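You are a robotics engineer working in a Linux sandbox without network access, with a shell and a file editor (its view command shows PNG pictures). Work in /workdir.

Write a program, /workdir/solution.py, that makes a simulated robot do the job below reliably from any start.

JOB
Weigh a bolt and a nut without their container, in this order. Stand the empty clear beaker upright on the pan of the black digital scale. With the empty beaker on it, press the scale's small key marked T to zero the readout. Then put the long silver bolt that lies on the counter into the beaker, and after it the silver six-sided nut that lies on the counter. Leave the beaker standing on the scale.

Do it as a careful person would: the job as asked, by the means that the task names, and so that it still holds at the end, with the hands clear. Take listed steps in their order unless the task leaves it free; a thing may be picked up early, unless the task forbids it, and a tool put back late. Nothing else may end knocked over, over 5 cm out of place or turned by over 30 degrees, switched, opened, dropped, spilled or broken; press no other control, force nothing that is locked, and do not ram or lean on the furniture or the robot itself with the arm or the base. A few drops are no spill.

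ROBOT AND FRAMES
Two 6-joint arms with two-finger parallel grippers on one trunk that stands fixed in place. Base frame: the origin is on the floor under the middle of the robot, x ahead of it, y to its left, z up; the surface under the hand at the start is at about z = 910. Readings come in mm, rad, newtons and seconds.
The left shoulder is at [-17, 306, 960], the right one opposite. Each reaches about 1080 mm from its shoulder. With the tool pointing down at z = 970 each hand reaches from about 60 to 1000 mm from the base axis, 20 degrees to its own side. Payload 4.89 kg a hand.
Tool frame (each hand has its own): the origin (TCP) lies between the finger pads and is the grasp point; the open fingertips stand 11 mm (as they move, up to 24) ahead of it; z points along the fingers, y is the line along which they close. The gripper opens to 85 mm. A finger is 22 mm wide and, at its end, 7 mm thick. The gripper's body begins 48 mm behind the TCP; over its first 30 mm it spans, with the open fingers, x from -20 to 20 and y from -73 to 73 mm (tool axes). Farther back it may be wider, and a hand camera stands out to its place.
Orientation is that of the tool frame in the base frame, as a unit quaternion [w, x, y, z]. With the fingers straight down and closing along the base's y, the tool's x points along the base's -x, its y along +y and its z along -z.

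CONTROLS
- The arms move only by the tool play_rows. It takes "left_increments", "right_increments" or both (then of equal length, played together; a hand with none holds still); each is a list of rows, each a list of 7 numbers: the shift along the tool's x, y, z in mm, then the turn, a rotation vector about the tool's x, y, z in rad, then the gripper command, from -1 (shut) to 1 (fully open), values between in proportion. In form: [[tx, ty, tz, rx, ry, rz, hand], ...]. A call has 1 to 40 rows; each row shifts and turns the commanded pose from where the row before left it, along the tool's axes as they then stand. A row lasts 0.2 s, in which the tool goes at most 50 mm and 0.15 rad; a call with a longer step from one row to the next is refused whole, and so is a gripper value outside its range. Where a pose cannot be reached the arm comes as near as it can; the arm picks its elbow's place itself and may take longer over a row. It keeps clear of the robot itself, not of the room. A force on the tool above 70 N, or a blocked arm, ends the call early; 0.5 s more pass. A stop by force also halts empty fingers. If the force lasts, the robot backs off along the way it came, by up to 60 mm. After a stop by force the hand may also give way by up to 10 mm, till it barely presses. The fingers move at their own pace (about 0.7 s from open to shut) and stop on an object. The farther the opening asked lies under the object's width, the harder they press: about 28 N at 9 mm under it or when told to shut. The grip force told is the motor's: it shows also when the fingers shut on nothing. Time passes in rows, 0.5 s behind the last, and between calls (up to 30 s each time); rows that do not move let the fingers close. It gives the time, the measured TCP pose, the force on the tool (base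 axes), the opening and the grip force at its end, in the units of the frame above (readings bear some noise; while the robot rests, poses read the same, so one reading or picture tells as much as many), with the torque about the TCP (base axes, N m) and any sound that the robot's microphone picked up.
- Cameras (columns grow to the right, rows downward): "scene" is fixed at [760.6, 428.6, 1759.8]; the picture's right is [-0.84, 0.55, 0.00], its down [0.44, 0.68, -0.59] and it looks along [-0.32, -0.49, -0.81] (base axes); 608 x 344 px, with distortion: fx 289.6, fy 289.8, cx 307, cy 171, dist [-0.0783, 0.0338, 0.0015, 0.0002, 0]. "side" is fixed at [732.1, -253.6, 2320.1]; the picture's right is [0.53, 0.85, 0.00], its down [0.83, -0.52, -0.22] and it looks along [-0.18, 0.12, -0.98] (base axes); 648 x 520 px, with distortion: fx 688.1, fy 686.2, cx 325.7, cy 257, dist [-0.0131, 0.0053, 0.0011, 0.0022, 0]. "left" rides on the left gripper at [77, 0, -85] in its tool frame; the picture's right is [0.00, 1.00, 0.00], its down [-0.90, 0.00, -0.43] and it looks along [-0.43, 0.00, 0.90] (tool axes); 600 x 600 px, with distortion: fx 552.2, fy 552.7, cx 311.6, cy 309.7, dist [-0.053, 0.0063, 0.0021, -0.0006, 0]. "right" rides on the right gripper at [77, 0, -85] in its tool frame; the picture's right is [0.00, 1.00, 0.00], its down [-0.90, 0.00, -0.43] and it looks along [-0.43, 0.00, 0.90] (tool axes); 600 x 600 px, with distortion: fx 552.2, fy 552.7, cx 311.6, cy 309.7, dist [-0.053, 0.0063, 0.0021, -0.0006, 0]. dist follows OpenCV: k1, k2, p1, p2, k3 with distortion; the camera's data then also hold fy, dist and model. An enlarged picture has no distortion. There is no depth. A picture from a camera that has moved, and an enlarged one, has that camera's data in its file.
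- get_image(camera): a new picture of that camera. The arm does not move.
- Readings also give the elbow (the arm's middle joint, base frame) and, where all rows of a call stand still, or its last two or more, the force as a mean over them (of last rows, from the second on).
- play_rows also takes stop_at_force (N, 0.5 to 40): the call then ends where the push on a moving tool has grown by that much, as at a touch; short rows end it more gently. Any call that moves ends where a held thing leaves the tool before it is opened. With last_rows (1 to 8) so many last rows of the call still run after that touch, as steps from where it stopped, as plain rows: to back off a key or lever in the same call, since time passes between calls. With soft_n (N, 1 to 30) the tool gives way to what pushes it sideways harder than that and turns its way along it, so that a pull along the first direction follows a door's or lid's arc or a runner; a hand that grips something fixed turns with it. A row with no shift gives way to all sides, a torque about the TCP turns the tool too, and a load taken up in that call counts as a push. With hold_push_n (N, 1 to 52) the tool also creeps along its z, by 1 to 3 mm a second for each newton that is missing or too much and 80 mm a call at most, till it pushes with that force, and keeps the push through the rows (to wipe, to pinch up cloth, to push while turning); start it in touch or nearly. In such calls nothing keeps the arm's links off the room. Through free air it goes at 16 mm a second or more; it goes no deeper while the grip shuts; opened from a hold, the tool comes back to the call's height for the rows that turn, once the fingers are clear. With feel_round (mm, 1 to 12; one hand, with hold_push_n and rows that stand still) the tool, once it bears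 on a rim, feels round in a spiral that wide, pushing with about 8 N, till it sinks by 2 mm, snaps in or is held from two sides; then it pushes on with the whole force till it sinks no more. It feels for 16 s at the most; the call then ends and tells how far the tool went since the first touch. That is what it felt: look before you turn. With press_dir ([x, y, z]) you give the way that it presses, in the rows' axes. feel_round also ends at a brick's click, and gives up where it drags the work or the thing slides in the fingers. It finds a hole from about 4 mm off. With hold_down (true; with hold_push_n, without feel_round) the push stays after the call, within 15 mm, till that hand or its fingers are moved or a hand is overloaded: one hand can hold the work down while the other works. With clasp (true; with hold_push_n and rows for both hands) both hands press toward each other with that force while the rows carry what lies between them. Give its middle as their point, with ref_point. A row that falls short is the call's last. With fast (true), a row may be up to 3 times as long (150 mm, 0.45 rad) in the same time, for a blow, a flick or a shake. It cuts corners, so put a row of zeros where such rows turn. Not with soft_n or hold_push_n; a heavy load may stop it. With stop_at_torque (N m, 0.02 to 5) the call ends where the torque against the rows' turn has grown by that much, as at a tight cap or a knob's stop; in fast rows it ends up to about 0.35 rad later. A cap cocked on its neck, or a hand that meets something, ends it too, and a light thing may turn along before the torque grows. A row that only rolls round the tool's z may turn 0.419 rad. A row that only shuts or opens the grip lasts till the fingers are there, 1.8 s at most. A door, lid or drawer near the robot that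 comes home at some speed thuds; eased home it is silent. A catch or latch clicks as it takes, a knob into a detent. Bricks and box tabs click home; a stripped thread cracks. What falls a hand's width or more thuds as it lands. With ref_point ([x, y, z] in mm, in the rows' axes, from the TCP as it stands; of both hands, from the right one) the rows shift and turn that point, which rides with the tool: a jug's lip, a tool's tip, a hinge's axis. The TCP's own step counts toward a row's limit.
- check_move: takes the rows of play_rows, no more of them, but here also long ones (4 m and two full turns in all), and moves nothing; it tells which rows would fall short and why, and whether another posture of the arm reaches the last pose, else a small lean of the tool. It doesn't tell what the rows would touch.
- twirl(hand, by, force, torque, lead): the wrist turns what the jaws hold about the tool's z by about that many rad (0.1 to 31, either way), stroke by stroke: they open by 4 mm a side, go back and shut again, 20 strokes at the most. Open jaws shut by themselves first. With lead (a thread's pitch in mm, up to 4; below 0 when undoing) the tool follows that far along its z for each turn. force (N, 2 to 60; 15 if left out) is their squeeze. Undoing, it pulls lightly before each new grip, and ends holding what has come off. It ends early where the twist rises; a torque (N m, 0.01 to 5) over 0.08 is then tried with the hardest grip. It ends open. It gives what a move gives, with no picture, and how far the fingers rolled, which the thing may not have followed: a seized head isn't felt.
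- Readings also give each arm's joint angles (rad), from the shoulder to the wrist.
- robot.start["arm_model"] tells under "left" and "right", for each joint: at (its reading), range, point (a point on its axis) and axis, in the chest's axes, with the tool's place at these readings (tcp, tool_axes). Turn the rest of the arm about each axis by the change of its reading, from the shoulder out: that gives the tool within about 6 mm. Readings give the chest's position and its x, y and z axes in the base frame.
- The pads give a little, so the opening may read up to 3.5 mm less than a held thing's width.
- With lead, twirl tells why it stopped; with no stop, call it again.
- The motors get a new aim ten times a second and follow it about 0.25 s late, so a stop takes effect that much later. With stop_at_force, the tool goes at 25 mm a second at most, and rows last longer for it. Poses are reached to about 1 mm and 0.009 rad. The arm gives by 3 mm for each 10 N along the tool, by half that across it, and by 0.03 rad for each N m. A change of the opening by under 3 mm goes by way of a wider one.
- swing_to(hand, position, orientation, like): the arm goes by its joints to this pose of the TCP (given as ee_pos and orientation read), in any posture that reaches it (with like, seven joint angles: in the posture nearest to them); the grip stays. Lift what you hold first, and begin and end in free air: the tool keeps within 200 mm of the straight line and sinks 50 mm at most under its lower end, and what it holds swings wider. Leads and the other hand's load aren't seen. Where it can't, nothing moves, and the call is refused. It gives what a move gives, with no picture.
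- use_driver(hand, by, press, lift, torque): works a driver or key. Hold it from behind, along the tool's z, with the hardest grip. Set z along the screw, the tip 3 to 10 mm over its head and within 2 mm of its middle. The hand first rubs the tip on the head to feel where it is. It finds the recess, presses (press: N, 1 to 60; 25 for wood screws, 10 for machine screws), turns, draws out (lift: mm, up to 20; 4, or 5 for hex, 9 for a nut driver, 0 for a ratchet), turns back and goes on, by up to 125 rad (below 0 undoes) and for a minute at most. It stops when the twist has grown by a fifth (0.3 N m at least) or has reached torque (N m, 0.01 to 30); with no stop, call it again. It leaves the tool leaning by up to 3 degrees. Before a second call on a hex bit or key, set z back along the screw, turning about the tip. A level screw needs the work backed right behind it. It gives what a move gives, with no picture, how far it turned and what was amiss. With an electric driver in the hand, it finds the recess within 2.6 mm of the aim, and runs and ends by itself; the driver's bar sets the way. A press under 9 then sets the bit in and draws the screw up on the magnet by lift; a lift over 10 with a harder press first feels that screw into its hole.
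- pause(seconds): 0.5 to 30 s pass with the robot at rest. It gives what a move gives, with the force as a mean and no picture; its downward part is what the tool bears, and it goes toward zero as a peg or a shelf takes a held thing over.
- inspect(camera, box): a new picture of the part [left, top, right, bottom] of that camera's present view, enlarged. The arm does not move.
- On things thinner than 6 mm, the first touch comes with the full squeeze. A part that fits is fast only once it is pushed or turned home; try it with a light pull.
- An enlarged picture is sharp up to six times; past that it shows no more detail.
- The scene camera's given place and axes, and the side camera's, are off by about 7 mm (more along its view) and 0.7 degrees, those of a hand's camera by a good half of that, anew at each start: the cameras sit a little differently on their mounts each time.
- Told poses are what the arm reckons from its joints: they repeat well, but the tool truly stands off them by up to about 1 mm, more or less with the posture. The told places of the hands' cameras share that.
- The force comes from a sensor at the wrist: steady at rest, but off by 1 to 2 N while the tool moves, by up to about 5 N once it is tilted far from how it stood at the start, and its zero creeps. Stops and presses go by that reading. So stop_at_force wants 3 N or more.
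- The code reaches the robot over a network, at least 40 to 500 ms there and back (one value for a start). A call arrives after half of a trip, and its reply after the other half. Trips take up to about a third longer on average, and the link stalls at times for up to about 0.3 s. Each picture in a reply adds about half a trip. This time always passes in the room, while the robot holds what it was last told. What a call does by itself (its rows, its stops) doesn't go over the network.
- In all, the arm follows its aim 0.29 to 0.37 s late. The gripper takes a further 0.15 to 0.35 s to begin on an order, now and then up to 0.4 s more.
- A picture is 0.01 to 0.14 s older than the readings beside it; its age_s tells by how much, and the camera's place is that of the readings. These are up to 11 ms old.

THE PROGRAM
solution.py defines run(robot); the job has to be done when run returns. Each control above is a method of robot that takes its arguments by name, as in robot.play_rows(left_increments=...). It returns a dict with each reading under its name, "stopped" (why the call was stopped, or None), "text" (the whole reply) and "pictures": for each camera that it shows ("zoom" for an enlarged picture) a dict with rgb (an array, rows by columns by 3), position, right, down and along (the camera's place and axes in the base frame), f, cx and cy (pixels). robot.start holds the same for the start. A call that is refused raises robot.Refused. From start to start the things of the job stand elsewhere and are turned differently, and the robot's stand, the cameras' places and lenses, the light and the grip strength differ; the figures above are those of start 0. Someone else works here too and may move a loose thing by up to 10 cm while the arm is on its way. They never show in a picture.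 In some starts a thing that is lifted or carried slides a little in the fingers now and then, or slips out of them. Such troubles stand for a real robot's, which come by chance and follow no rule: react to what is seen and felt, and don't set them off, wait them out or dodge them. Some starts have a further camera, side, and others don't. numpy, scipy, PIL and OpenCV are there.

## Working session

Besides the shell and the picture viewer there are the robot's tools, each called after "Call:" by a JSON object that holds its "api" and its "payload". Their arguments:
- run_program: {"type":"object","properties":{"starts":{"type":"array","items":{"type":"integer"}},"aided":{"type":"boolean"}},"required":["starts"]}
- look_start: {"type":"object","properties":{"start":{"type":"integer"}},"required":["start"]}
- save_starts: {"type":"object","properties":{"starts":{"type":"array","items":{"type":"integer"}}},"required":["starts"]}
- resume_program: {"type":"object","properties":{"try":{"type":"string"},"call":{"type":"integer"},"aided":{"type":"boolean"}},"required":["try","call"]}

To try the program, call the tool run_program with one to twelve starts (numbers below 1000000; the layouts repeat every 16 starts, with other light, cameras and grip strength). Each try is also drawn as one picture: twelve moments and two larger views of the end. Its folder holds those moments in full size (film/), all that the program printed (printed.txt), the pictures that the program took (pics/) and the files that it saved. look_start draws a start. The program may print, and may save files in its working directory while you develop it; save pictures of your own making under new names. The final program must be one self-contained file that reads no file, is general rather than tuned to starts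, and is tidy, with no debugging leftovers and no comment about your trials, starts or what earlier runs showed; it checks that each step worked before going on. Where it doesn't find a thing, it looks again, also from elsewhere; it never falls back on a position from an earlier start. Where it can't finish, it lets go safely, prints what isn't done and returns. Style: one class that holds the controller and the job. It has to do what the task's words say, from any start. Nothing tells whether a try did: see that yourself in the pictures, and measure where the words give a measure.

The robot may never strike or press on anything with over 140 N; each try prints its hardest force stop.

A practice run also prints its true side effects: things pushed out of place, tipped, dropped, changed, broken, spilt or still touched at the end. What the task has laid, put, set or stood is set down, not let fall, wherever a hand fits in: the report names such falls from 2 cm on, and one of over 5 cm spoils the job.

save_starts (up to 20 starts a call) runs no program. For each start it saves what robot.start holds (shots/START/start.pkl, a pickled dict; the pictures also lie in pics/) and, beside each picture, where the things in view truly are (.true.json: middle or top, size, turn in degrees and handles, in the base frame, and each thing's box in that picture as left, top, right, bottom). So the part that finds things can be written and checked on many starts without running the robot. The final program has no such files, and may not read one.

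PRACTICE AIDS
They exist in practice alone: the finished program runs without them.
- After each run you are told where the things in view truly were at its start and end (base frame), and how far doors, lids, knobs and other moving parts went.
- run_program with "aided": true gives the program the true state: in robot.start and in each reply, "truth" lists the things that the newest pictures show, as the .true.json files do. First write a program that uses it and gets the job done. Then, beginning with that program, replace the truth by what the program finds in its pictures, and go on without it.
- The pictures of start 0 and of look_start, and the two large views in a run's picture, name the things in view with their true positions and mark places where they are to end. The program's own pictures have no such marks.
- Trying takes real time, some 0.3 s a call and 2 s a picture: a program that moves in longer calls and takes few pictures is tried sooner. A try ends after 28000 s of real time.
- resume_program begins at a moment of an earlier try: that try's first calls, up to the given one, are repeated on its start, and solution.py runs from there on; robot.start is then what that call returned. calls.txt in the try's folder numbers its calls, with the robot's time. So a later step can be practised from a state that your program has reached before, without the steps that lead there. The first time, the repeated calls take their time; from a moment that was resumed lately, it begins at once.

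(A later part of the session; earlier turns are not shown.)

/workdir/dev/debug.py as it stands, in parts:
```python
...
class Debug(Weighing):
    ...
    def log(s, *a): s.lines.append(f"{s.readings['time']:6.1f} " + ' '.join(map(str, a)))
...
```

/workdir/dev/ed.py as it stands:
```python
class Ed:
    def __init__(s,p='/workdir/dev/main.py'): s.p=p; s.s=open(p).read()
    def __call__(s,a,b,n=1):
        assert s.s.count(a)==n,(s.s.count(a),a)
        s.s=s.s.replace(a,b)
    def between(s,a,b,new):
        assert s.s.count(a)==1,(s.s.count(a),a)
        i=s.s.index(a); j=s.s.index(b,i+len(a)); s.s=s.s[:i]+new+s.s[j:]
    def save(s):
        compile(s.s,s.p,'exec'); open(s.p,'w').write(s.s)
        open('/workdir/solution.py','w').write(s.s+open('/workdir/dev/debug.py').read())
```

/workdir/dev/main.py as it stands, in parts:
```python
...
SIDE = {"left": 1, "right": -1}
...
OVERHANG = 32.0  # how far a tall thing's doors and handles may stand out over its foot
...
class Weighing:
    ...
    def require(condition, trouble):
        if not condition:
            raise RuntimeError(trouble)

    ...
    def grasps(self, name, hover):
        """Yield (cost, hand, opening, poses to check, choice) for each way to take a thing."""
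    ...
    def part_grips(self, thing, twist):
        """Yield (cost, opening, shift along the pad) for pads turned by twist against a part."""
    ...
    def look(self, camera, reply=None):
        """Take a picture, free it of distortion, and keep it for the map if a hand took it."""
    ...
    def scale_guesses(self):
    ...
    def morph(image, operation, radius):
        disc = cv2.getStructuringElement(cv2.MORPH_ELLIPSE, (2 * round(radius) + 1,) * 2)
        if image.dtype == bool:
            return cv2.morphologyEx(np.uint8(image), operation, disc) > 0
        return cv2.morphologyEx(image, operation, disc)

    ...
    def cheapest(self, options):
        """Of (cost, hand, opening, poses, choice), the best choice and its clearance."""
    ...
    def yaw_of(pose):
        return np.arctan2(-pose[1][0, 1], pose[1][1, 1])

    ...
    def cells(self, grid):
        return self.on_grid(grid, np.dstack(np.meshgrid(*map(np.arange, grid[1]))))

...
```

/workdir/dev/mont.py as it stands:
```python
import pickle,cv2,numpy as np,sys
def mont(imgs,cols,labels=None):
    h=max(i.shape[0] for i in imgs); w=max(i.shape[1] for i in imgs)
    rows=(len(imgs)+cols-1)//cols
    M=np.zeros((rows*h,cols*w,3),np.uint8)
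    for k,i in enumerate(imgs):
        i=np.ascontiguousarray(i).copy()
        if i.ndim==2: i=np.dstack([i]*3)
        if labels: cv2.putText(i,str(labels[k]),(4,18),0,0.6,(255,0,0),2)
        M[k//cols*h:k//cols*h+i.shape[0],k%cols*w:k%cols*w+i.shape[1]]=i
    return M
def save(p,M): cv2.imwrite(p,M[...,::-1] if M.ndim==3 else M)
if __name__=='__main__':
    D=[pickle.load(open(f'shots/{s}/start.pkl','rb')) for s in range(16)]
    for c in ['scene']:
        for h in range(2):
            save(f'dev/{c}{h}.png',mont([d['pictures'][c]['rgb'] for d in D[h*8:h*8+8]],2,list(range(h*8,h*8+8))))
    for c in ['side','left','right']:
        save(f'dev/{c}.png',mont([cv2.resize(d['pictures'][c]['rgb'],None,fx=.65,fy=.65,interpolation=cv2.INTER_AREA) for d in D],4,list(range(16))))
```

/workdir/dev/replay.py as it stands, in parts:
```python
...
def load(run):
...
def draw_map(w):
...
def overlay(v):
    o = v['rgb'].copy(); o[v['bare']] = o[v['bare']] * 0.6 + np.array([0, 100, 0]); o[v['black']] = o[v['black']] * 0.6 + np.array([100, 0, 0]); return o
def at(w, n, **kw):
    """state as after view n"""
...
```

View /workdir/dev/m.png

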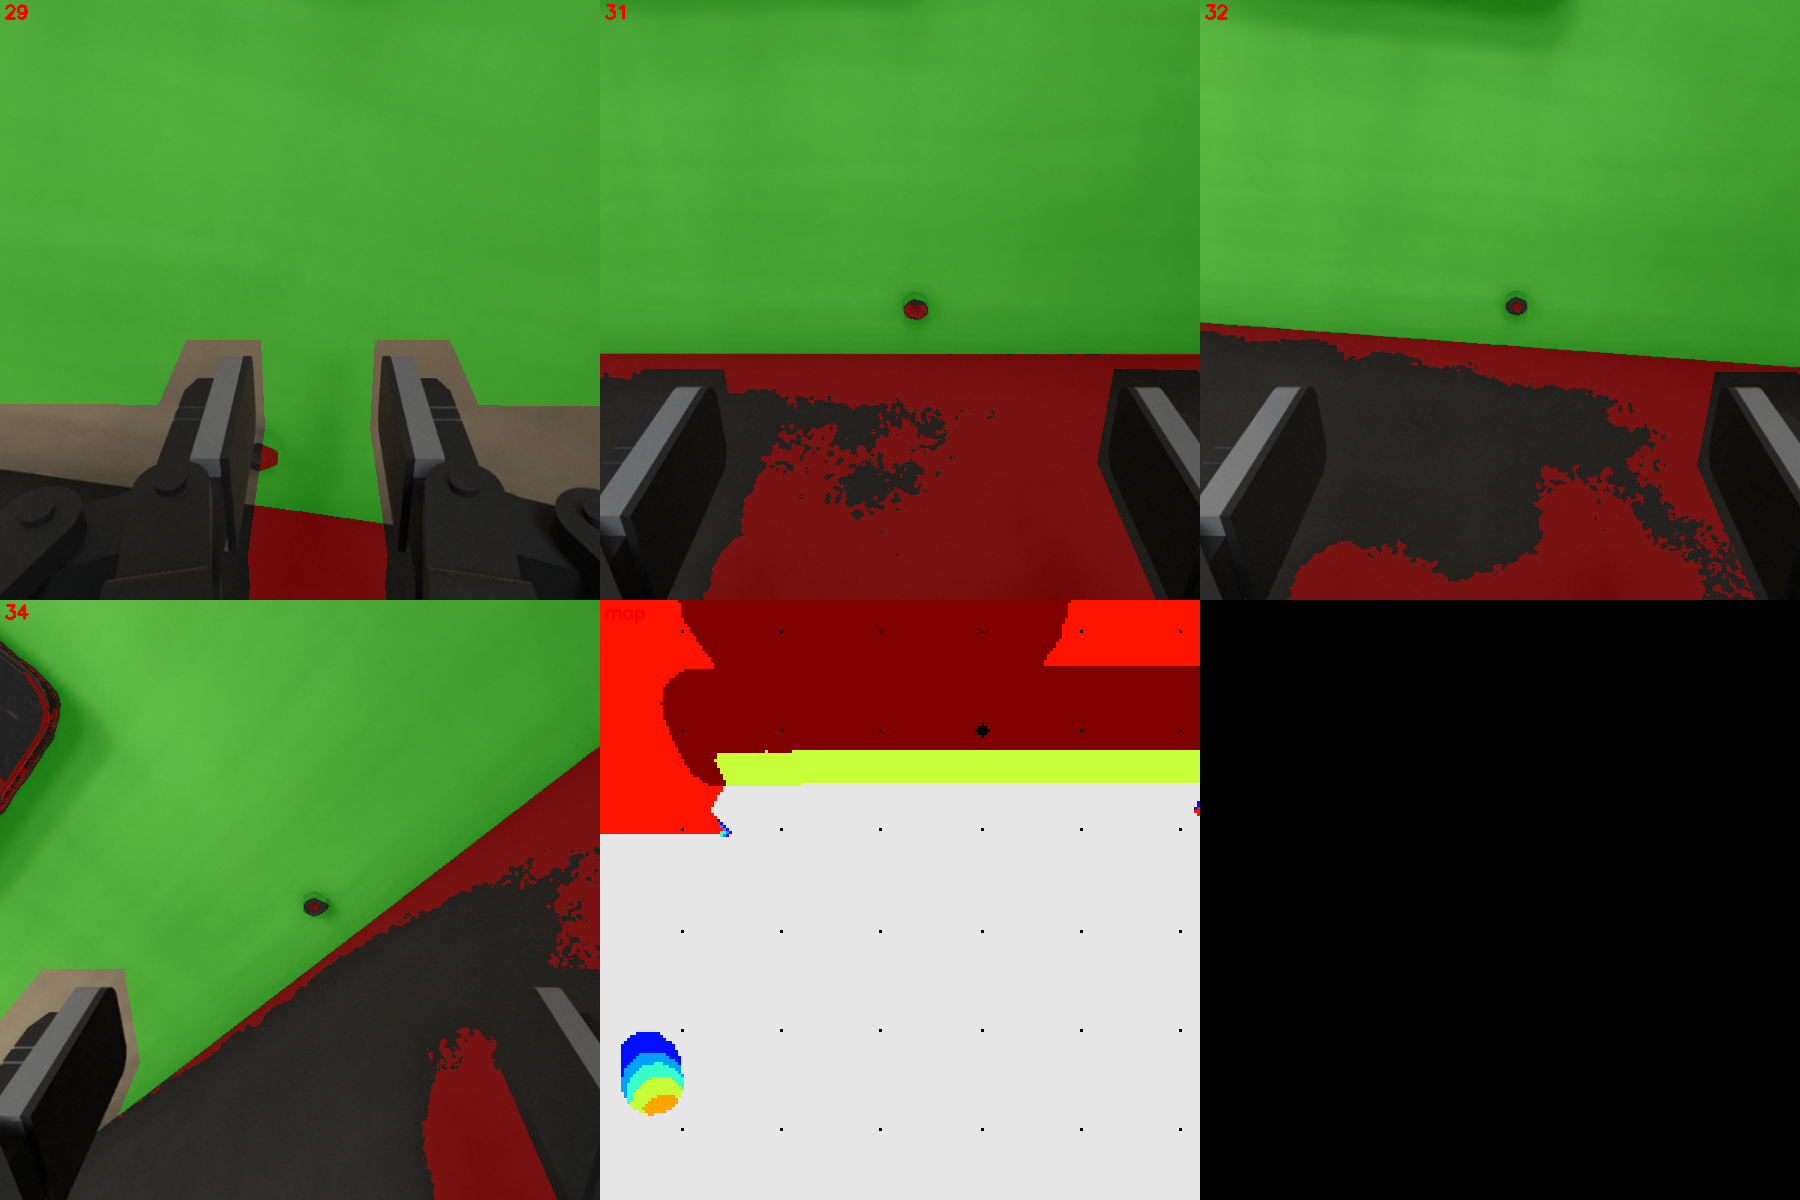

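```bash
cd /workdir; python3 - <<'EOF'
import json,glob,numpy as np
for s in range(36):
    T={}
    for f in glob.glob(f'shots/{s}/pics/*.true.json'):
        d=json.load(open(f))
        for x in (d if isinstance(d,list) else d.get('things',d)):
            T[x['name']]=x
    out=[]
    for n in ('lab beaker','40 mm M5 bolt','M8 nut','kitchen scale'):
        if n in T:
            c=np.array(T[n]['centre'][:2]); r=min(np.linalg.norm(c-(-17,306)),np.linalg.norm(c-(-17,-306)))
            out.append(f"{n[-5:]} {c.astype(int)} r{r:.0f}")
    if s<16 or s in (26,): print(s, len(glob.glob(f'shots/{s}/pics/*.png')), ' | '.join(out))
EOF
```

```text
0 4 eaker [ 537 -502] r588 |  bolt [670 263] r688 | 8 nut [746 126] r784 | scale [520 -54] r593
1 4 eaker [ 663 -293] r680 |  bolt [612 220] r635 | 8 nut [804 194] r829 | scale [520  67] r588
2 4 eaker [ 588 -285] r605 |  bolt [456 142] r501 | 8 nut [787 215] r809
3 4 eaker [ 500 -443] r535 |  bolt [459 288] r476 | 8 nut [701 166] r732 | scale [ 520 -133] r564
4 4 eaker [ 601 -174] r632 |  bolt [414 493] r470 | 8 nut [658 157] r691 | scale [520 141] r562
5 4 eaker [ 445 -146] r489 |  bolt [582 282] r599 | 8 nut [621 405] r646 | scale [520   3] r617
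6 4 eaker [ 454 -357] r474 |  bolt [365 120] r425 | 8 nut [420 218] r446 | scale [448   0] r557
7 4 eaker [ 570 -544] r633 |  bolt [515  17] r605 | 8 nut [735  80] r785 | scale [ 520 -108] r572
8 4 eaker [ 486 -498] r538 |  bolt [371  49] r465 | 8 nut [806 335] r824
9 4 eaker [ 493 -613] r595 |  bolt [463  55] r542 | 8 nut [782  89] r828 | scale [ 520 -169] r554
10 4 eaker [ 593 -270] r611 |  bolt [357 229] r382 | 8 nut [879  79] r924
11 4 eaker [ 439 -621] r554 |  bolt [600 -24] r678 | 8 nut [ 415 -111] r474 | scale [ 520 -220] r544
12 4 eaker [ 421 -146] r466 |  bolt [647 282] r664 | 8 nut [690 440] r720 | scale [520 125] r567
13 4 eaker [ 789 -286] r806 |  bolt [444 293] r461 | 8 nut [636 377] r657 | scale [600 -50] r668
14 4 eaker [ 394 -124] r449 |  bolt [373 226] r398 | 8 nut [508 362] r528 | scale [520 193] r549
15 4 eaker [362 -49] r458 |  bolt [690 168] r720 | 8 nut [814 366] r833 | scale [591  50] r660
26 4 eaker [ 593 -270] r611 |  bolt [357 229] r382 | 8 nut [879  79] r924 | scale [671   0] r753
```

```bash
cd /workdir/runs; awk '/STEP put the bolt/{f=1} /STEP put the nut/{f=0} f' 010_start20/log.txt | grep -v " look " | cut -c1-170 | head -120
```

```text
 112.7 STEP put the bolt into the beaker
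 118.0    r 19 [ 380.3 -540.5 1260.4] yaw 0 lean 0 w 85.2   
 122.0    l 15 [ 538.4  105.4 1127.7] yaw -90 lean 26 w 85.2   
 122.0    detect bolt in [23] [] true ([414.0, 493.0, 914.0], -105.0)
 122.0    detect bolt in [20] [] true ([414.0, 493.0, 914.0], -105.0)
 122.0    detect bolt in [9] [] true ([414.0, 493.0, 914.0], -105.0)
 122.0    detect bolt in [8] [] true ([414.0, 493.0, 914.0], -105.0)
 122.0    detect bolt in [4] [] true ([414.0, 493.0, 914.0], -105.0)
 122.0    detect bolt in [3] [] true ([414.0, 493.0, 914.0], -105.0)
 122.0    detect bolt in [2] [(array([411.3, 492.3]), 75, 910.0, -103.43, 44.5)] true ([414.0, 493.0, 914.0], -105.0)
 126.5    l 14 [ 387.2  534.1 1086.7] yaw -60 lean 0 w 85.2   
 126.5    detect bolt in [24] [(array([411.5, 492.8]), 74, 910.0, -5.78, 44.2)] true ([414.0, 493.0, 914.0], -105.0)
 126.5    plan bolt left [411.7 493.  934.3] gap 35.42477796076938 room 16.3
 129.5    l 1 [ 387.2  534.1 1086.7] yaw -60 lean 0 w 35.2   
 133.8    l 17 [ 411.7  493.1 1086.4] yaw 44 lean 10 w 35.2   
 136.0    l 6 [412.1 492.8 966.3] yaw 44 lean 10 w 35.2   
 136.0    detect bolt in [25] [(array([412.2, 493.3]), 75, 910.0, -7.49, 44.6)] true ([414.0, 493.0, 914.0], -105.0)
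 138.5    l 6 [412.6 493.1 939.7] yaw 44 lean 10 w 35.2 3.5  
 140.3    l 8 [412.5 493.3 934.9] yaw 44 lean 10 w 35.2 3 stopped in row 5 (left hand): the force on the tool changed by as much as w 
 142.1    l 4 [412.6 493.8 936.6] yaw 44 lean 10 w 35.2   
 142.1    detect bolt in [26] [(array([412. , 493.4]), 76, 910.0, -27.47, 45.0)] true ([414.0, 493.0, 914.0], -105.0)
 144.2    l 1 [412.2 493.5 940.3] yaw 44 lean 10 w 0.0   
 144.2         TRUE 40 mm M5 bolt ([414.0, 495.0, 914.0], -135.0, 0)
 146.7    l 1 [412.2 493.4 940.7] yaw 44 lean 10 w 36.0   
 146.7         TRUE 40 mm M5 bolt ([417.0, 492.0, 913.0], -135.0, 60)
 148.7    l 5 [412.5 493.5 966. ] yaw 44 lean 10 w 36.0   
 148.7 TROUBLE the fingers missed the bolt
 148.7 STEP put the bolt into the beaker
 151.6    l 9 [ 364.2  493.1 1086.5] yaw 0 lean 0 w 36.0   
 153.5    l 1 [ 364.3  492.9 1086.4] yaw 0 lean 0 w 85.2   
 153.5    detect bolt in [27] [(array([414.4, 491.8]), -138, 910.0, -7.92, 42.4)] true ([417.0, 492.0, 913.0], -135.0)
 153.5    plan bolt left [414.5 491.9 935.1] gap 26.0 room 15.7
 155.8    l 1 [ 364.3  492.9 1086.4] yaw 0 lean 0 w 26.0   
 158.6    l 9 [414.8 491.6 967.2] yaw 43 lean 10 w 26.0   
 158.6    detect bolt in [28] [(array([414.9, 491.8]), -136, 910.0, -6.41, 42.1)] true ([417.0, 492.0, 913.0], -135.0)
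 161.0    l 6 [415.5 491.7 939.9] yaw 43 lean 10 w 26.0 3.5  
 162.9    l 8 [415.2 491.8 935.6] yaw 43 lean 10 w 26.0 3 stopped in row 6 (left hand): the force on the tool changed by as much as w 
 164.7    l 4 [415.1 491.8 935.6] yaw 43 lean 10 w 26.0   
 164.7    detect bolt in [29] [] true ([417.0, 492.0, 913.0], -135.0)
 166.9    l 1 [415.8 491.2 941.4] yaw 43 lean 10 w 0.0  stopped in row 1 (left hand): the held thing left the tool; the commanded p 
 166.9         TRUE 40 mm M5 bolt ([415.0, 494.0, 914.0], -134.0, 48)
 168.7    l 1 [415.7 490.9 940.6] yaw 43 lean 10 w 26.0   
 168.7         TRUE 40 mm M5 bolt ([416.0, 494.0, 913.0], -134.0, 60)
 170.6    l 5 [415.  491.5 966.1] yaw 43 lean 10 w 26.0   
 170.6 TROUBLE the fingers missed the bolt
 170.6 STEP put the bolt into the beaker
 173.6    l 9 [ 367.2  491.9 1086.1] yaw -0 lean 0 w 26.0   
 175.7    l 1 [ 367.2  491.9 1086.1] yaw -0 lean 0 w 85.2   
 175.7    detect bolt in [30] [(array([413.9, 494.2]), -136, 910.0, -6.49, 42.6)] true ([416.0, 494.0, 913.0], -134.0)
 175.7    plan bolt left [414.  494.3 935.1] gap 26.0 room 15.7
 178.0    l 1 [ 367.2  491.9 1086.1] yaw -0 lean 0 w 26.4   
 180.8    l 9 [413.4 494.1 967.2] yaw 44 lean 10 w 26.4   
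 180.8    detect bolt in [31] [(array([414. , 493.8]), -136, 910.0, -6.25, 41.9)] true ([416.0, 494.0, 913.0], -134.0)
 183.3    l 6 [414.1 493.8 940.2] yaw 44 lean 10 w 26.4 3.5  
 185.1    l 8 [413.8 493.6 935.6] yaw 44 lean 10 w 26.4 3 stopped in row 5 (left hand): the force on the tool changed by as much as w 
 186.9    l 4 [413.8 493.6 935.6] yaw 44 lean 10 w 26.4   
 186.9    detect bolt in [32] [] true ([416.0, 494.0, 913.0], -134.0)
 188.9    l 1 [413.6 493.7 940.8] yaw 44 lean 10 w 0.0  stopped in row 1 (left hand): the held thing left the tool; the commanded p 
 188.9         TRUE 40 mm M5 bolt ([418.0, 493.0, 913.0], -135.0, 60)
 190.5    l 1 [413.6 493.7 940.8] yaw 44 lean 10 w 26.0   
 190.5         TRUE 40 mm M5 bolt ([421.0, 491.0, 913.0], -137.0, 120)
 192.4    l 5 [414.3 493.9 966.5] yaw 44 lean 10 w 26.0   
 192.4 TROUBLE the fingers missed the bolt
 192.4 STEP put the bolt into the beaker
 195.4    l 9 [ 365.7  493.9 1086.5] yaw 0 lean 0 w 26.0   
 197.5    l 1 [ 365.7  493.8 1086.5] yaw 0 lean 0 w 85.2   
 197.5    detect bolt in [33] [(array([418.7, 490.8]), -140, 910.0, -10.37, 42.9)] true ([421.0, 491.0, 913.0], -137.0)
 197.5    plan bolt left [418.8 490.9 935.1] gap 26.0 room 13.3
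 200.0    l 1 [ 365.7  493.8 1086.5] yaw 0 lean 0 w 26.4   
 202.8    l 9 [418.5 490.8 966.9] yaw 40 lean 10 w 26.4   
 202.8    detect bolt in [34] [(array([419.3, 490.6]), -139, 910.0, -6.49, 41.9)] true ([421.0, 491.0, 913.0], -137.0)
 205.3    l 6 [418.9 491.2 940.7] yaw 40 lean 10 w 26.4 3.5  
 207.2    l 8 [418.9 491.  935.5] yaw 40 lean 10 w 26.4 3 stopped in row 6 (left hand): the force on the tool changed by as much as w 
 208.9    l 4 [418.8 490.9 935.5] yaw 40 lean 10 w 26.4   
 208.9    detect bolt in [35] [] true ([421.0, 491.0, 913.0], -137.0)
 211.0    l 1 [418.8 491.  936.2] yaw 40 lean 10 w 6.8   
 211.0         TRUE 40 mm M5 bolt ([420.0, 491.0, 913.0], -140.0, 136)
 213.6    l 6 [419.3 490.9 968. ] yaw 40 lean 10 w 0.0  stopped in row 6 (left hand): the held thing left the tool; the commanded p 
 213.6         TRUE 40 mm M5 bolt ([418.0, 498.0, 914.0], -133.0, 0)
 213.6 TROUBLE the bolt slipped out of the fingers
 213.6 STEP put the bolt into the beaker
 218.7    l 20 [ 538.2  105.2 1127.6] yaw -90 lean 26 w 0.0   
 220.6    l 1 [ 538.2  105.3 1127.6] yaw -90 lean 26 w 85.2   
 225.1    l 14 [ 395.6  532.3 1087.2] yaw -60 lean 0 w 85.2   
 225.1    detect bolt in [37] [(array([416.3, 497.5]), 46, 910.0, -4.96, 44.1)] true ([418.0, 498.0, 914.0], -133.0)
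 225.1    plan bolt left [416.4 497.6 935.1] gap 26.0 room 11.5
 227.7    l 1 [ 395.6  532.3 1087.2] yaw -60 lean 0 w 26.0   
 232.0    l 17 [ 416.1  497.2 1087.2] yaw 46 lean 10 w 26.0   
 234.1    l 6 [416.3 497.6 967.3] yaw 46 lean 10 w 26.0   
 234.1    detect bolt in [38] [(array([417.1, 497.1]), 47, 910.0, -6.39, 42.2)] true ([418.0, 498.0, 914.0], -133.0)
 236.7    l 6 [417.  497.1 939.9] yaw 46 lean 10 w 26.0 3.5  
 238.6    l 8 [417.2 497.2 935.7] yaw 46 lean 10 w 26.0 3 stopped in row 5 (left hand): the force on the tool changed by as much as w 
 240.3    l 4 [417.2 497.2 935.7] yaw 46 lean 10 w 26.0   
 240.3    detect bolt in [39] [] true ([418.0, 498.0, 914.0], -133.0)
 242.5    l 1 [417.1 497.3 940.3] yaw 46 lean 10 w 0.0   
 242.5         TRUE 40 mm M5 bolt ([418.0, 498.0, 914.0], -134.0, 1)
 244.8    l 1 [417.1 497.3 940.6] yaw 46 lean 10 w 26.0   
 244.8         TRUE 40 mm M5 bolt ([421.0, 495.0, 913.0], -135.0, 60)
 246.7    l 5 [417.  497.2 967. ] yaw 45 lean 10 w 26.0   
 246.7 TROUBLE the fingers missed the bolt
 246.7 STEP put the bolt into the beaker
 252.1    l 21 [ 537.5  106.  1129.9] yaw -90 lean 26 w 26.0   
 254.3    l 1 [ 537.6  106.1 1129.7] yaw -90 lean 26 w 85.2   
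 258.8    l 14 [ 393.6  539.2 1086.6] yaw -60 lean 0 w 85.2   
 258.8    detect bolt in [41] [(array([419.4, 495.7]), -138, 910.0, -7.69, 43.7)] true ([421.0, 495.0, 913.0], -135.0)
 258.8    plan bolt left [418.2 494.7 935.7] gap 26.0 room 17.8
 261.5    l 1 [ 393.6  539.  1086.6] yaw -60 lean 0 w 26.0   
 265.6    l 16 [ 418.2  495.1 1086.1] yaw 42 lean 20 w 26.0   
 267.8    l 6 [418.6 494.7 967.8] yaw 42 lean 20 w 26.0   
 267.8    detect bolt in [42] [(array([420.1, 495.3]), -135, 910.0, -2.19, 42.5)] true ([421.0, 495.0, 913.0], -135.0)
 270.3    l 6 [418.2 494.3 940.8] yaw 42 lean 20 w 26.0 3.5  
 272.2    l 8 [418.6 494.2 936.4] yaw 42 lean 20 w 26.0 3 stopped in row 6 (left hand): the force on the tool changed by as much as w 
 273.9    l 4 [418.6 494.2 936.4] yaw 42 lean 20 w 26.0   
 273.9    detect bolt in [43] [] true ([421.0, 495.0, 913.0], -135.0)
 276.0    l 1 [418.6 494.4 937.1] yaw 42 lean 20 w 6.5   
 276.0         TRUE 40 mm M5 bolt ([421.0, 496.0, 913.0], -135.0, 62)
 278.2    l 6 [418.5 494.2 969.2] yaw 42 lean 20 w 6.5   
 278.2         TRUE 40 mm M5 bolt ([421.0, 496.0, 945.0], -135.0, 62)
 280.4    l 5 [380.3 494.  968.8] yaw 42 lean 20 w 6.5   
 280.4         TRUE 40 mm M5 bolt ([383.0, 495.0, 945.0], -135.0, 62)
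```

```bash
cd /workdir; cat > dev/grips.py <<'EOF'
import re,glob,sys
for f in sorted(glob.glob('/workdir/runs/*/log.txt')):
    if len(sys.argv)>1 and not any(f.split('/')[-2].startswith(a) for a in sys.argv[1:]): continue
    L=open(f).read().split('\n'); name=None; prev=None; touch=None; tr=''
    for i,l in enumerate(L):
        m=re.search(r'plan (\w+) .* gap ([\d.]+) room (\S+)',l)
        if m: name=m[1]; gap=float(m[2]); room=m[3]; touch=None
        m=re.search(r'detect (\w+) .* true (.*)',l)
        if m: tr=m[2]
        m=re.search(r' [lr] (\d+) \[\s*(\S+)\s+(\S+)\s+(\S+)\s*\] yaw (\S+) lean (\S+) w (\S+)(.*)',l)
        if m and name in('bolt','nut'):
            n,x,y,z,yaw,lean,w=map(float,m.groups()[:7])
            if 'stopped' in m[8] and 'force' in m[8]: touch=z
            if n==1 and touch and w<20:
                nxt=[k for k in L[i+1:i+5] if re.search(r' [lr] \d+ \[',k)][0]
                print(f.split('/')[-2],name,'lean',lean,'yaw',yaw,'gap %.0f'%gap,'room',room,'touch',touch,'z',prev,'->',z,'w',w,'then',re.search(r' w (\S+)',nxt)[1],'at',x,y,tr); name=None
            prev=z
EOF
python3 dev/grips.py | grep bolt | sort -k4,4n | cut -c1-170; python3 dev/grips.py | grep nut | grep -v "lean 0.0" | cut -c1-170
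```

```text
008_start0 bolt lean 0.0 yaw -24.0 gap 26 room 52.2 touch 934.0 z 935.8 -> 936.1 w 7.2 then 6.8 at 669.3 264.5 ([670.0, 263.0, 914.0], -24.0)
008_start1 bolt lean 0.0 yaw -10.0 gap 26 room 37.1 touch 934.0 z 936.0 -> 936.5 w 6.7 then 6.7 at 609.7 222.3 ([608.0, 222.0, 914.0], -10.0)
008_start1 bolt lean 0.0 yaw -3.0 gap 26 room 36.3 touch 934.1 z 935.9 -> 935.9 w 6.7 then 6.7 at 613.7 219.8 ([612.0, 220.0, 914.0], -3.0)
008_start1 bolt lean 0.0 yaw -54.0 gap 26 room 30.2 touch 934.0 z 935.8 -> 936.3 w 6.7 then 6.7 at 570.9 205.4 ([567.0, 203.0, 913.0], -55.0)
008_start1 bolt lean 0.0 yaw -7.0 gap 26 room 34.5 touch 934.1 z 936.1 -> 939.9 w 0.0 then 25.9 at 609.9 217.7 ([608.0, 217.0, 913.0], -9.0)
008_start10 bolt lean 0.0 yaw 88.0 gap 26 room 96.1 touch 933.4 z 935.2 -> 935.1 w 8.0 then 8.0 at 344.9 220.1 ([355.0, 229.0, 914.0], 84.0)
008_start11 bolt lean 0.0 yaw -67.0 gap 26 room 72.1 touch 933.9 z 935.7 -> 936.8 w 6.7 then 6.7 at 602.7 -23.4 ([600.0, -24.0, 914.0], 112.0)
008_start2 bolt lean 0.0 yaw 21.0 gap 26 room 88.8 touch 934.0 z 935.9 -> 936.1 w 6.8 then 6.8 at 465.6 139.8 ([466.0, 141.0, 914.0], 20.0)
008_start2 bolt lean 0.0 yaw 40.0 gap 26 room 86.4 touch 933.5 z 935.6 -> 936.8 w 6.4 then 0.0 at 458.0 140.6 ([456.0, 142.0, 914.0], 40.0)
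008_start5 bolt lean 0.0 yaw -82.0 gap 26 room 44.0 touch 934.2 z 936.0 -> 935.9 w 6.8 then 6.8 at 529.0 200.0 ([527.0, 200.0, 913.0], 95.0)
008_start5 bolt lean 0.0 yaw -84.0 gap 26 room 37.7 touch 934.1 z 936.0 -> 936.5 w 6.8 then 0.0 at 525.4 207.4 ([524.0, 208.0, 913.0], 94.0)
008_start5 bolt lean 0.0 yaw -86.0 gap 26 room 37.7 touch 934.1 z 936.0 -> 940.0 w 0.0 then 25.9 at 523.7 208.1 ([522.0, 208.0, 913.0], 91.0)
008_start5 bolt lean 0.0 yaw 38.0 gap 26 room 24.1 touch 934.2 z 936.2 -> 936.6 w 6.8 then 6.8 at 584.5 283.1 ([582.0, 282.0, 914.0], -141.0)
008_start6 bolt lean 0.0 yaw 6.0 gap 18 room 11.8 touch 933.9 z 935.3 -> 935.2 w 7.6 then 7.6 at 364.8 119.7 ([365.0, 120.0, 914.0], 6.0)
008_start7 bolt lean 0.0 yaw -2.0 gap 26 room 14.3 touch 933.5 z 935.1 -> 935.5 w 6.7 then 6.7 at 514.8 18.4 ([515.0, 17.0, 914.0], -2.0)
008_start8 bolt lean 0.0 yaw -34.0 gap 26 room 70.6 touch 934.2 z 935.9 -> 936.5 w 6.9 then 6.9 at 372.8 49.4 ([371.0, 49.0, 914.0], 144.0)
009_start1 bolt lean 0.0 yaw -3.0 gap 26 room 35.9 touch 933.8 z 933.8 -> 934.7 w 7.8 then 7.8 at 613.7 219.6 ([612.0, 220.0, 914.0], -3.0)
009_start11 bolt lean 0.0 yaw -67.0 gap 26 room 70.0 touch 933.8 z 933.8 -> 934.8 w 7.6 then 7.6 at 598.9 -25.8 ([600.0, -24.0, 914.0], 112.0)
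009_start12 bolt lean 0.0 yaw 40.0 gap 26 room 57.8 touch 933.7 z 933.7 -> 934.7 w 7.6 then 7.6 at 647.7 281.1 ([647.0, 282.0, 914.0], -138.0)
009_start13 bolt lean 0.0 yaw -88.0 gap 26 room 53.7 touch 933.9 z 933.9 -> 934.6 w 7.6 then 6.9 at 442.5 291.5 ([444.0, 293.0, 914.0], 91.0)
009_start14 bolt lean 0.0 yaw -122.0 gap 26 room 12.0 touch 933.9 z 933.9 -> 935.1 w 6.3 then 6.3 at 373.2 224.4 ([373.0, 226.0, 914.0], -120.0)
009_start15 bolt lean 0.0 yaw -10.0 gap 18 room 11.5 touch 933.0 z 933.0 -> 933.1 w 7.7 then 7.7 at 689.6 168.4 ([690.0, 168.0, 914.0], 170.0)
009_start3 bolt lean 0.0 yaw 41.0 gap 26 room 22.8 touch 933.8 z 933.8 -> 934.2 w 7.6 then 7.6 at 458.6 289.9 ([459.0, 288.0, 914.0], 40.0)
009_start4 bolt lean 0.0 yaw 53.0 gap 26 room 81.1 touch 934.3 z 934.3 -> 935.0 w 7.7 then 7.7 at 369.6 412.0 ([370.0, 412.0, 913.0], -124.0)
009_start5 bolt lean 0.0 yaw 38.0 gap 26 room 25.2 touch 934.1 z 934.1 -> 934.6 w 7.6 then 7.6 at 581.9 283.6 ([582.0, 282.0, 914.0], -141.0)
009_start7 bolt lean 0.0 yaw -1.0 gap 26 room 12.5 touch 933.5 z 933.5 -> 934.4 w 7.6 then 7.6 at 515.3 18.2 ([515.0, 17.0, 914.0], -2.0)
009_start8 bolt lean 0.0 yaw -35.0 gap 26 room 115.3 touch 934.2 z 934.2 -> 935.0 w 7.5 then 7.5 at 371.3 48.6 ([371.0, 49.0, 914.0], 144.0)
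009_start9 bolt lean 0.0 yaw -37.0 gap 26 room 26.5 touch 933.0 z 933.0 -> 934.1 w 7.7 then 7.7 at 463.7 53.9 ([463.0, 55.0, 914.0], 143.0)
010_start16 bolt lean 0.0 yaw -22.0 gap 26 room 79.0 touch 933.4 z 933.4 -> 934.3 w 7.8 then 7.8 at 668.7 263.0 ([670.0, 263.0, 914.0], -24.0)
010_start18 bolt lean 0.0 yaw 41.0 gap 26 room 87.4 touch 933.6 z 933.6 -> 934.4 w 7.6 then 7.6 at 455.2 142.9 ([456.0, 142.0, 914.0], 40.0)
010_start23 bolt lean 0.0 yaw -2.0 gap 26 room 13.6 touch 934.0 z 934.0 -> 934.8 w 7.4 then 7.4 at 516.3 17.5 ([515.0, 17.0, 914.0], -2.0)
010_start25 bolt lean 0.0 yaw -36.0 gap 26 room 22.3 touch 933.9 z 933.9 -> 935.6 w 6.8 then 6.8 at 463.4 54.2 ([463.0, 56.0, 914.0], 143.0)
010_start26 bolt lean 0.0 yaw -96.0 gap 26 room 180.1 touch 933.9 z 933.9 -> 934.6 w 7.5 then 7.5 at 356.7 228.2 ([357.0, 229.0, 914.0], 83.0)
010_start27 bolt lean 0.0 yaw -68.0 gap 26 room 72.3 touch 933.4 z 933.4 -> 934.4 w 7.7 then 7.7 at 599.7 -26.3 ([600.0, -24.0, 914.0], 112.0)
010_start28 bolt lean 0.0 yaw 41.0 gap 26 room 58.2 touch 934.3 z 934.3 -> 935.5 w 7.6 then 7.6 at 647.6 281.3 ([647.0, 282.0, 914.0], -138.0)
010_start29 bolt lean 0.0 yaw -88.0 gap 26 room 41.1 touch 933.8 z 933.8 -> 934.6 w 7.4 then 7.4 at 443.0 291.5 ([444.0, 292.0, 914.0], 91.0)
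010_start30 bolt lean 0.0 yaw -122.0 gap 26 room 12.4 touch 933.8 z 933.8 -> 935.1 w 7.6 then 7.6 at 373.6 224.5 ([373.0, 226.0, 914.0], -120.0)
010_start31 bolt lean 0.0 yaw -12.0 gap 18 room 9.1 touch 933.8 z 933.8 -> 933.8 w 7.5 then 7.5 at 691.7 168.5 ([690.0, 168.0, 914.0], 170.0)
010_start20 bolt lean 10.0 yaw 40.0 gap 26 room 13.3 touch 935.5 z 935.5 -> 936.2 w 6.8 then 0.0 at 418.8 491.0 ([421.0, 491.0, 913.0], -137.0)
010_start20 bolt lean 10.0 yaw 43.0 gap 26 room 15.7 touch 935.6 z 935.6 -> 941.4 w 0.0 then 26.0 at 415.8 491.2 ([417.0, 492.0, 913.0], -135.0)
010_start20 bolt lean 10.0 yaw 44.0 gap 26 room 15.7 touch 935.6 z 935.6 -> 940.8 w 0.0 then 26.0 at 413.6 493.7 ([416.0, 494.0, 913.0], -134.0)
010_start20 bolt lean 10.0 yaw 44.0 gap 35 room 16.3 touch 934.9 z 936.6 -> 940.3 w 0.0 then 36.0 at 412.2 493.5 ([414.0, 493.0, 914.0], -105.0)
010_start20 bolt lean 10.0 yaw 46.0 gap 26 room 11.5 touch 935.7 z 935.7 -> 940.3 w 0.0 then 26.0 at 417.1 497.3 ([418.0, 498.0, 914.0], -133.0)
007_start4 bolt lean 20.0 yaw 59.0 gap 27 room 0.6 touch 954.4 z 956.1 -> 956.0 w 0.0 then 28.0 at 610.0 140.7 ([414.0, 493.0, 914.0], -105.0)
007_start4 bolt lean 20.0 yaw 59.0 gap 27 room 0.6 touch 954.4 z 956.1 -> 956.0 w 0.0 then 28.0 at 610.2 141.1 ([414.0, 493.0, 914.0], -105.0)
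007_start4 bolt lean 20.0 yaw 59.0 gap 27 room 0.6 touch 954.4 z 956.2 -> 956.1 w 0.0 then 28.0 at 609.2 140.5 ([414.0, 493.0, 914.0], -105.0)
007_start4 bolt lean 20.0 yaw 59.0 gap 27 room 0.6 touch 954.4 z 956.2 -> 956.2 w 0.0 then 28.0 at 609.7 140.6 ([414.0, 493.0, 914.0], -105.0)
007_start4 bolt lean 20.0 yaw 59.0 gap 27 room 0.6 touch 954.5 z 956.2 -> 956.1 w 0.0 then 28.0 at 609.5 141.1 ([414.0, 493.0, 914.0], -105.0)
007_start4 bolt lean 20.0 yaw 59.0 gap 27 room 0.6 touch 954.5 z 956.2 -> 956.2 w 0.0 then 28.0 at 610.4 141.3 ([414.0, 493.0, 914.0], -105.0)
007_start4 bolt lean 20.0 yaw 59.0 gap 35 room 0.6 touch 953.6 z 956.2 -> 956.1 w 0.0 then 36.0 at 610.1 140.7 ([414.0, 493.0, 914.0], -105.0)
007_start4 bolt lean 20.0 yaw 60.0 gap 27 room 0.6 touch 954.5 z 956.2 -> 956.1 w 0.0 then 28.0 at 609.9 141.2 ([414.0, 493.0, 914.0], -105.0)
009_start4 bolt lean 20.0 yaw 58.0 gap 31 room 12.7 touch 936.4 z 937.5 -> 941.9 w 0.0 then 30.8 at 411.2 491.0 ([414.0, 493.0, 914.0], -105.0)
010_start20 bolt lean 20.0 yaw 42.0 gap 26 room 17.8 touch 936.4 z 936.4 -> 937.1 w 6.5 then 6.5 at 418.6 494.4 ([421.0, 495.0, 913.0], -135.0)
008_start10 nut lean 10.0 yaw -46.0 gap 30 room 50.5 touch 935.0 z 936.6 -> 936.6 w 12.8 then 12.8 at 880.1 78.8 ([879.0, 79.0, 913.0], 74.0)
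```

```bash
cd /workdir; python3 - <<'EOF'
import sys; sys.path.insert(0,'/workdir/dev')
from ed import Ed
rep=Ed()
rep('''            for hand in SIDE:
                self.look(hand, self.robot.start)
            for hand in SIDE:
''','''            for hand in SIDE:
                self.look(hand, self.robot.start)
            self.scale, self.clearance = next(self.scale_guesses(), None), None
            for hand in SIDE:
''')
rep('''        for guess in self.scale_guesses():
            first =''','''        for guess in self.scale_guesses():
            self.scale, self.clearance = guess, None
            first =''')
rep('''OVERHANG = 32.0  # how far a tall thing's doors and handles may stand out over its foot
''','''OVERHANG = 32.0  # how far a tall thing's doors and handles may stand out over its foot
BACK = 880.0  # a tall thing beyond this x is the flat back wall
''')
rep('''        tall = self.morph(tall, cv2.MORPH_DILATE, OVERHANG / cell)
''','''        tall |= self.morph(tall & (cells[..., 0] < BACK), cv2.MORPH_DILATE, OVERHANG / cell)
''')
rep('''(0, 0.17, -0.17, 0.35, -0.35)):''','''(0, 0.17, -0.17, 0.35, -0.35, 0.55)):''')
rep('''self.part_grips(thing, twist):''','''self.part_grips(thing, twist, pitch):''')
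rep('''    def part_grips(self, thing, twist):
        """Yield (cost, opening, shift along the pad) for pads turned by twist against a part."""
''','''    def part_grips(self, thing, twist, pitch):
        """Yield (cost, opening, shift along the pad) for pads turned by twist against a part.

        Pitched pads tend to ride over a shank; it is better then to take the bolt by its ends.
        """
''')
rep('''cost, gap = 100 * askew, 26.0 + 18 * askew''','''cost, gap = 100 * askew + 150 * (pitch != 0), 26.0 + 18 * askew''')
rep('''        self.require(room > tightest - 3, "there is no clear way for the arm")
''','''        if not room > tightest - 3:
            self.missed.append(goal[0])
            raise RuntimeError("there is no clear way for the arm")
''')
rep.save()
EOF
python3 - <<'EOF'
import sys,time; sys.path.insert(0,'/workdir/dev')
from replay import *
def show(u,name,hover=32.):
    t=time.time(); c,room=u.cheapest(u.grasps(name,hover)); h,p,g=c
    print(name,h,p[0],'yaw %.0f lean %.0f'%(np.degrees(u.yaw_of(p)),np.degrees(np.arccos(-p[1][2,2]))),'gap',g,'room %.1f'%room,'thing yaw %.0f'%np.degrees(u.things[name]['yaw']),'t %.1f'%(time.time()-t))
w=load('010_start26'); u=at(w,31); show(u,'nut')
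u.things['nut']=dict(u.things['nut'],place=np.array([962.,30.])); u.clearance=None; show(u,'nut')
w=load('010_start20')
for n in (24,27,33,37,41): show(at(w,n),'bolt')
u=at(w,24)
save('/workdir/dev/m.png', mont([overlay(w.views[i]) for i in (2,24)]+[cv2.resize(draw_map(u)[120:320,50:250],None,fx=3,fy=3,interpolation=0)],3,['2','24','map']))
EOF
```

```text
nut left [943.3  73.8 935.5] yaw 11 lean 20 gap 30.0 room 15.0 thing yaw 71 t 0.2
nut left [955.6  28.7 935.6] yaw 11 lean 32 gap 22.0 room 4.0 thing yaw 71 t 0.3
bolt left [411.5 492.8 932.9] yaw 44 lean 0 gap 35.42477796076938 room 7.8 thing yaw 74 t 0.2
bolt left [409.2 487.1 933.7] yaw 42 lean 0 gap 26.0 room 12.5 thing yaw -138 t 0.2
bolt left [413.3 486.3 933.7] yaw 40 lean 0 gap 26.0 room 12.0 thing yaw -140 t 0.2
bolt left [411.4 492.5 933.7] yaw 46 lean 0 gap 26.0 room 8.1 thing yaw 46 t 0.2
bolt left [414.2 491.1 933.7] yaw 42 lean 0 gap 26.0 room 6.4 thing yaw -138 t 0.2
```

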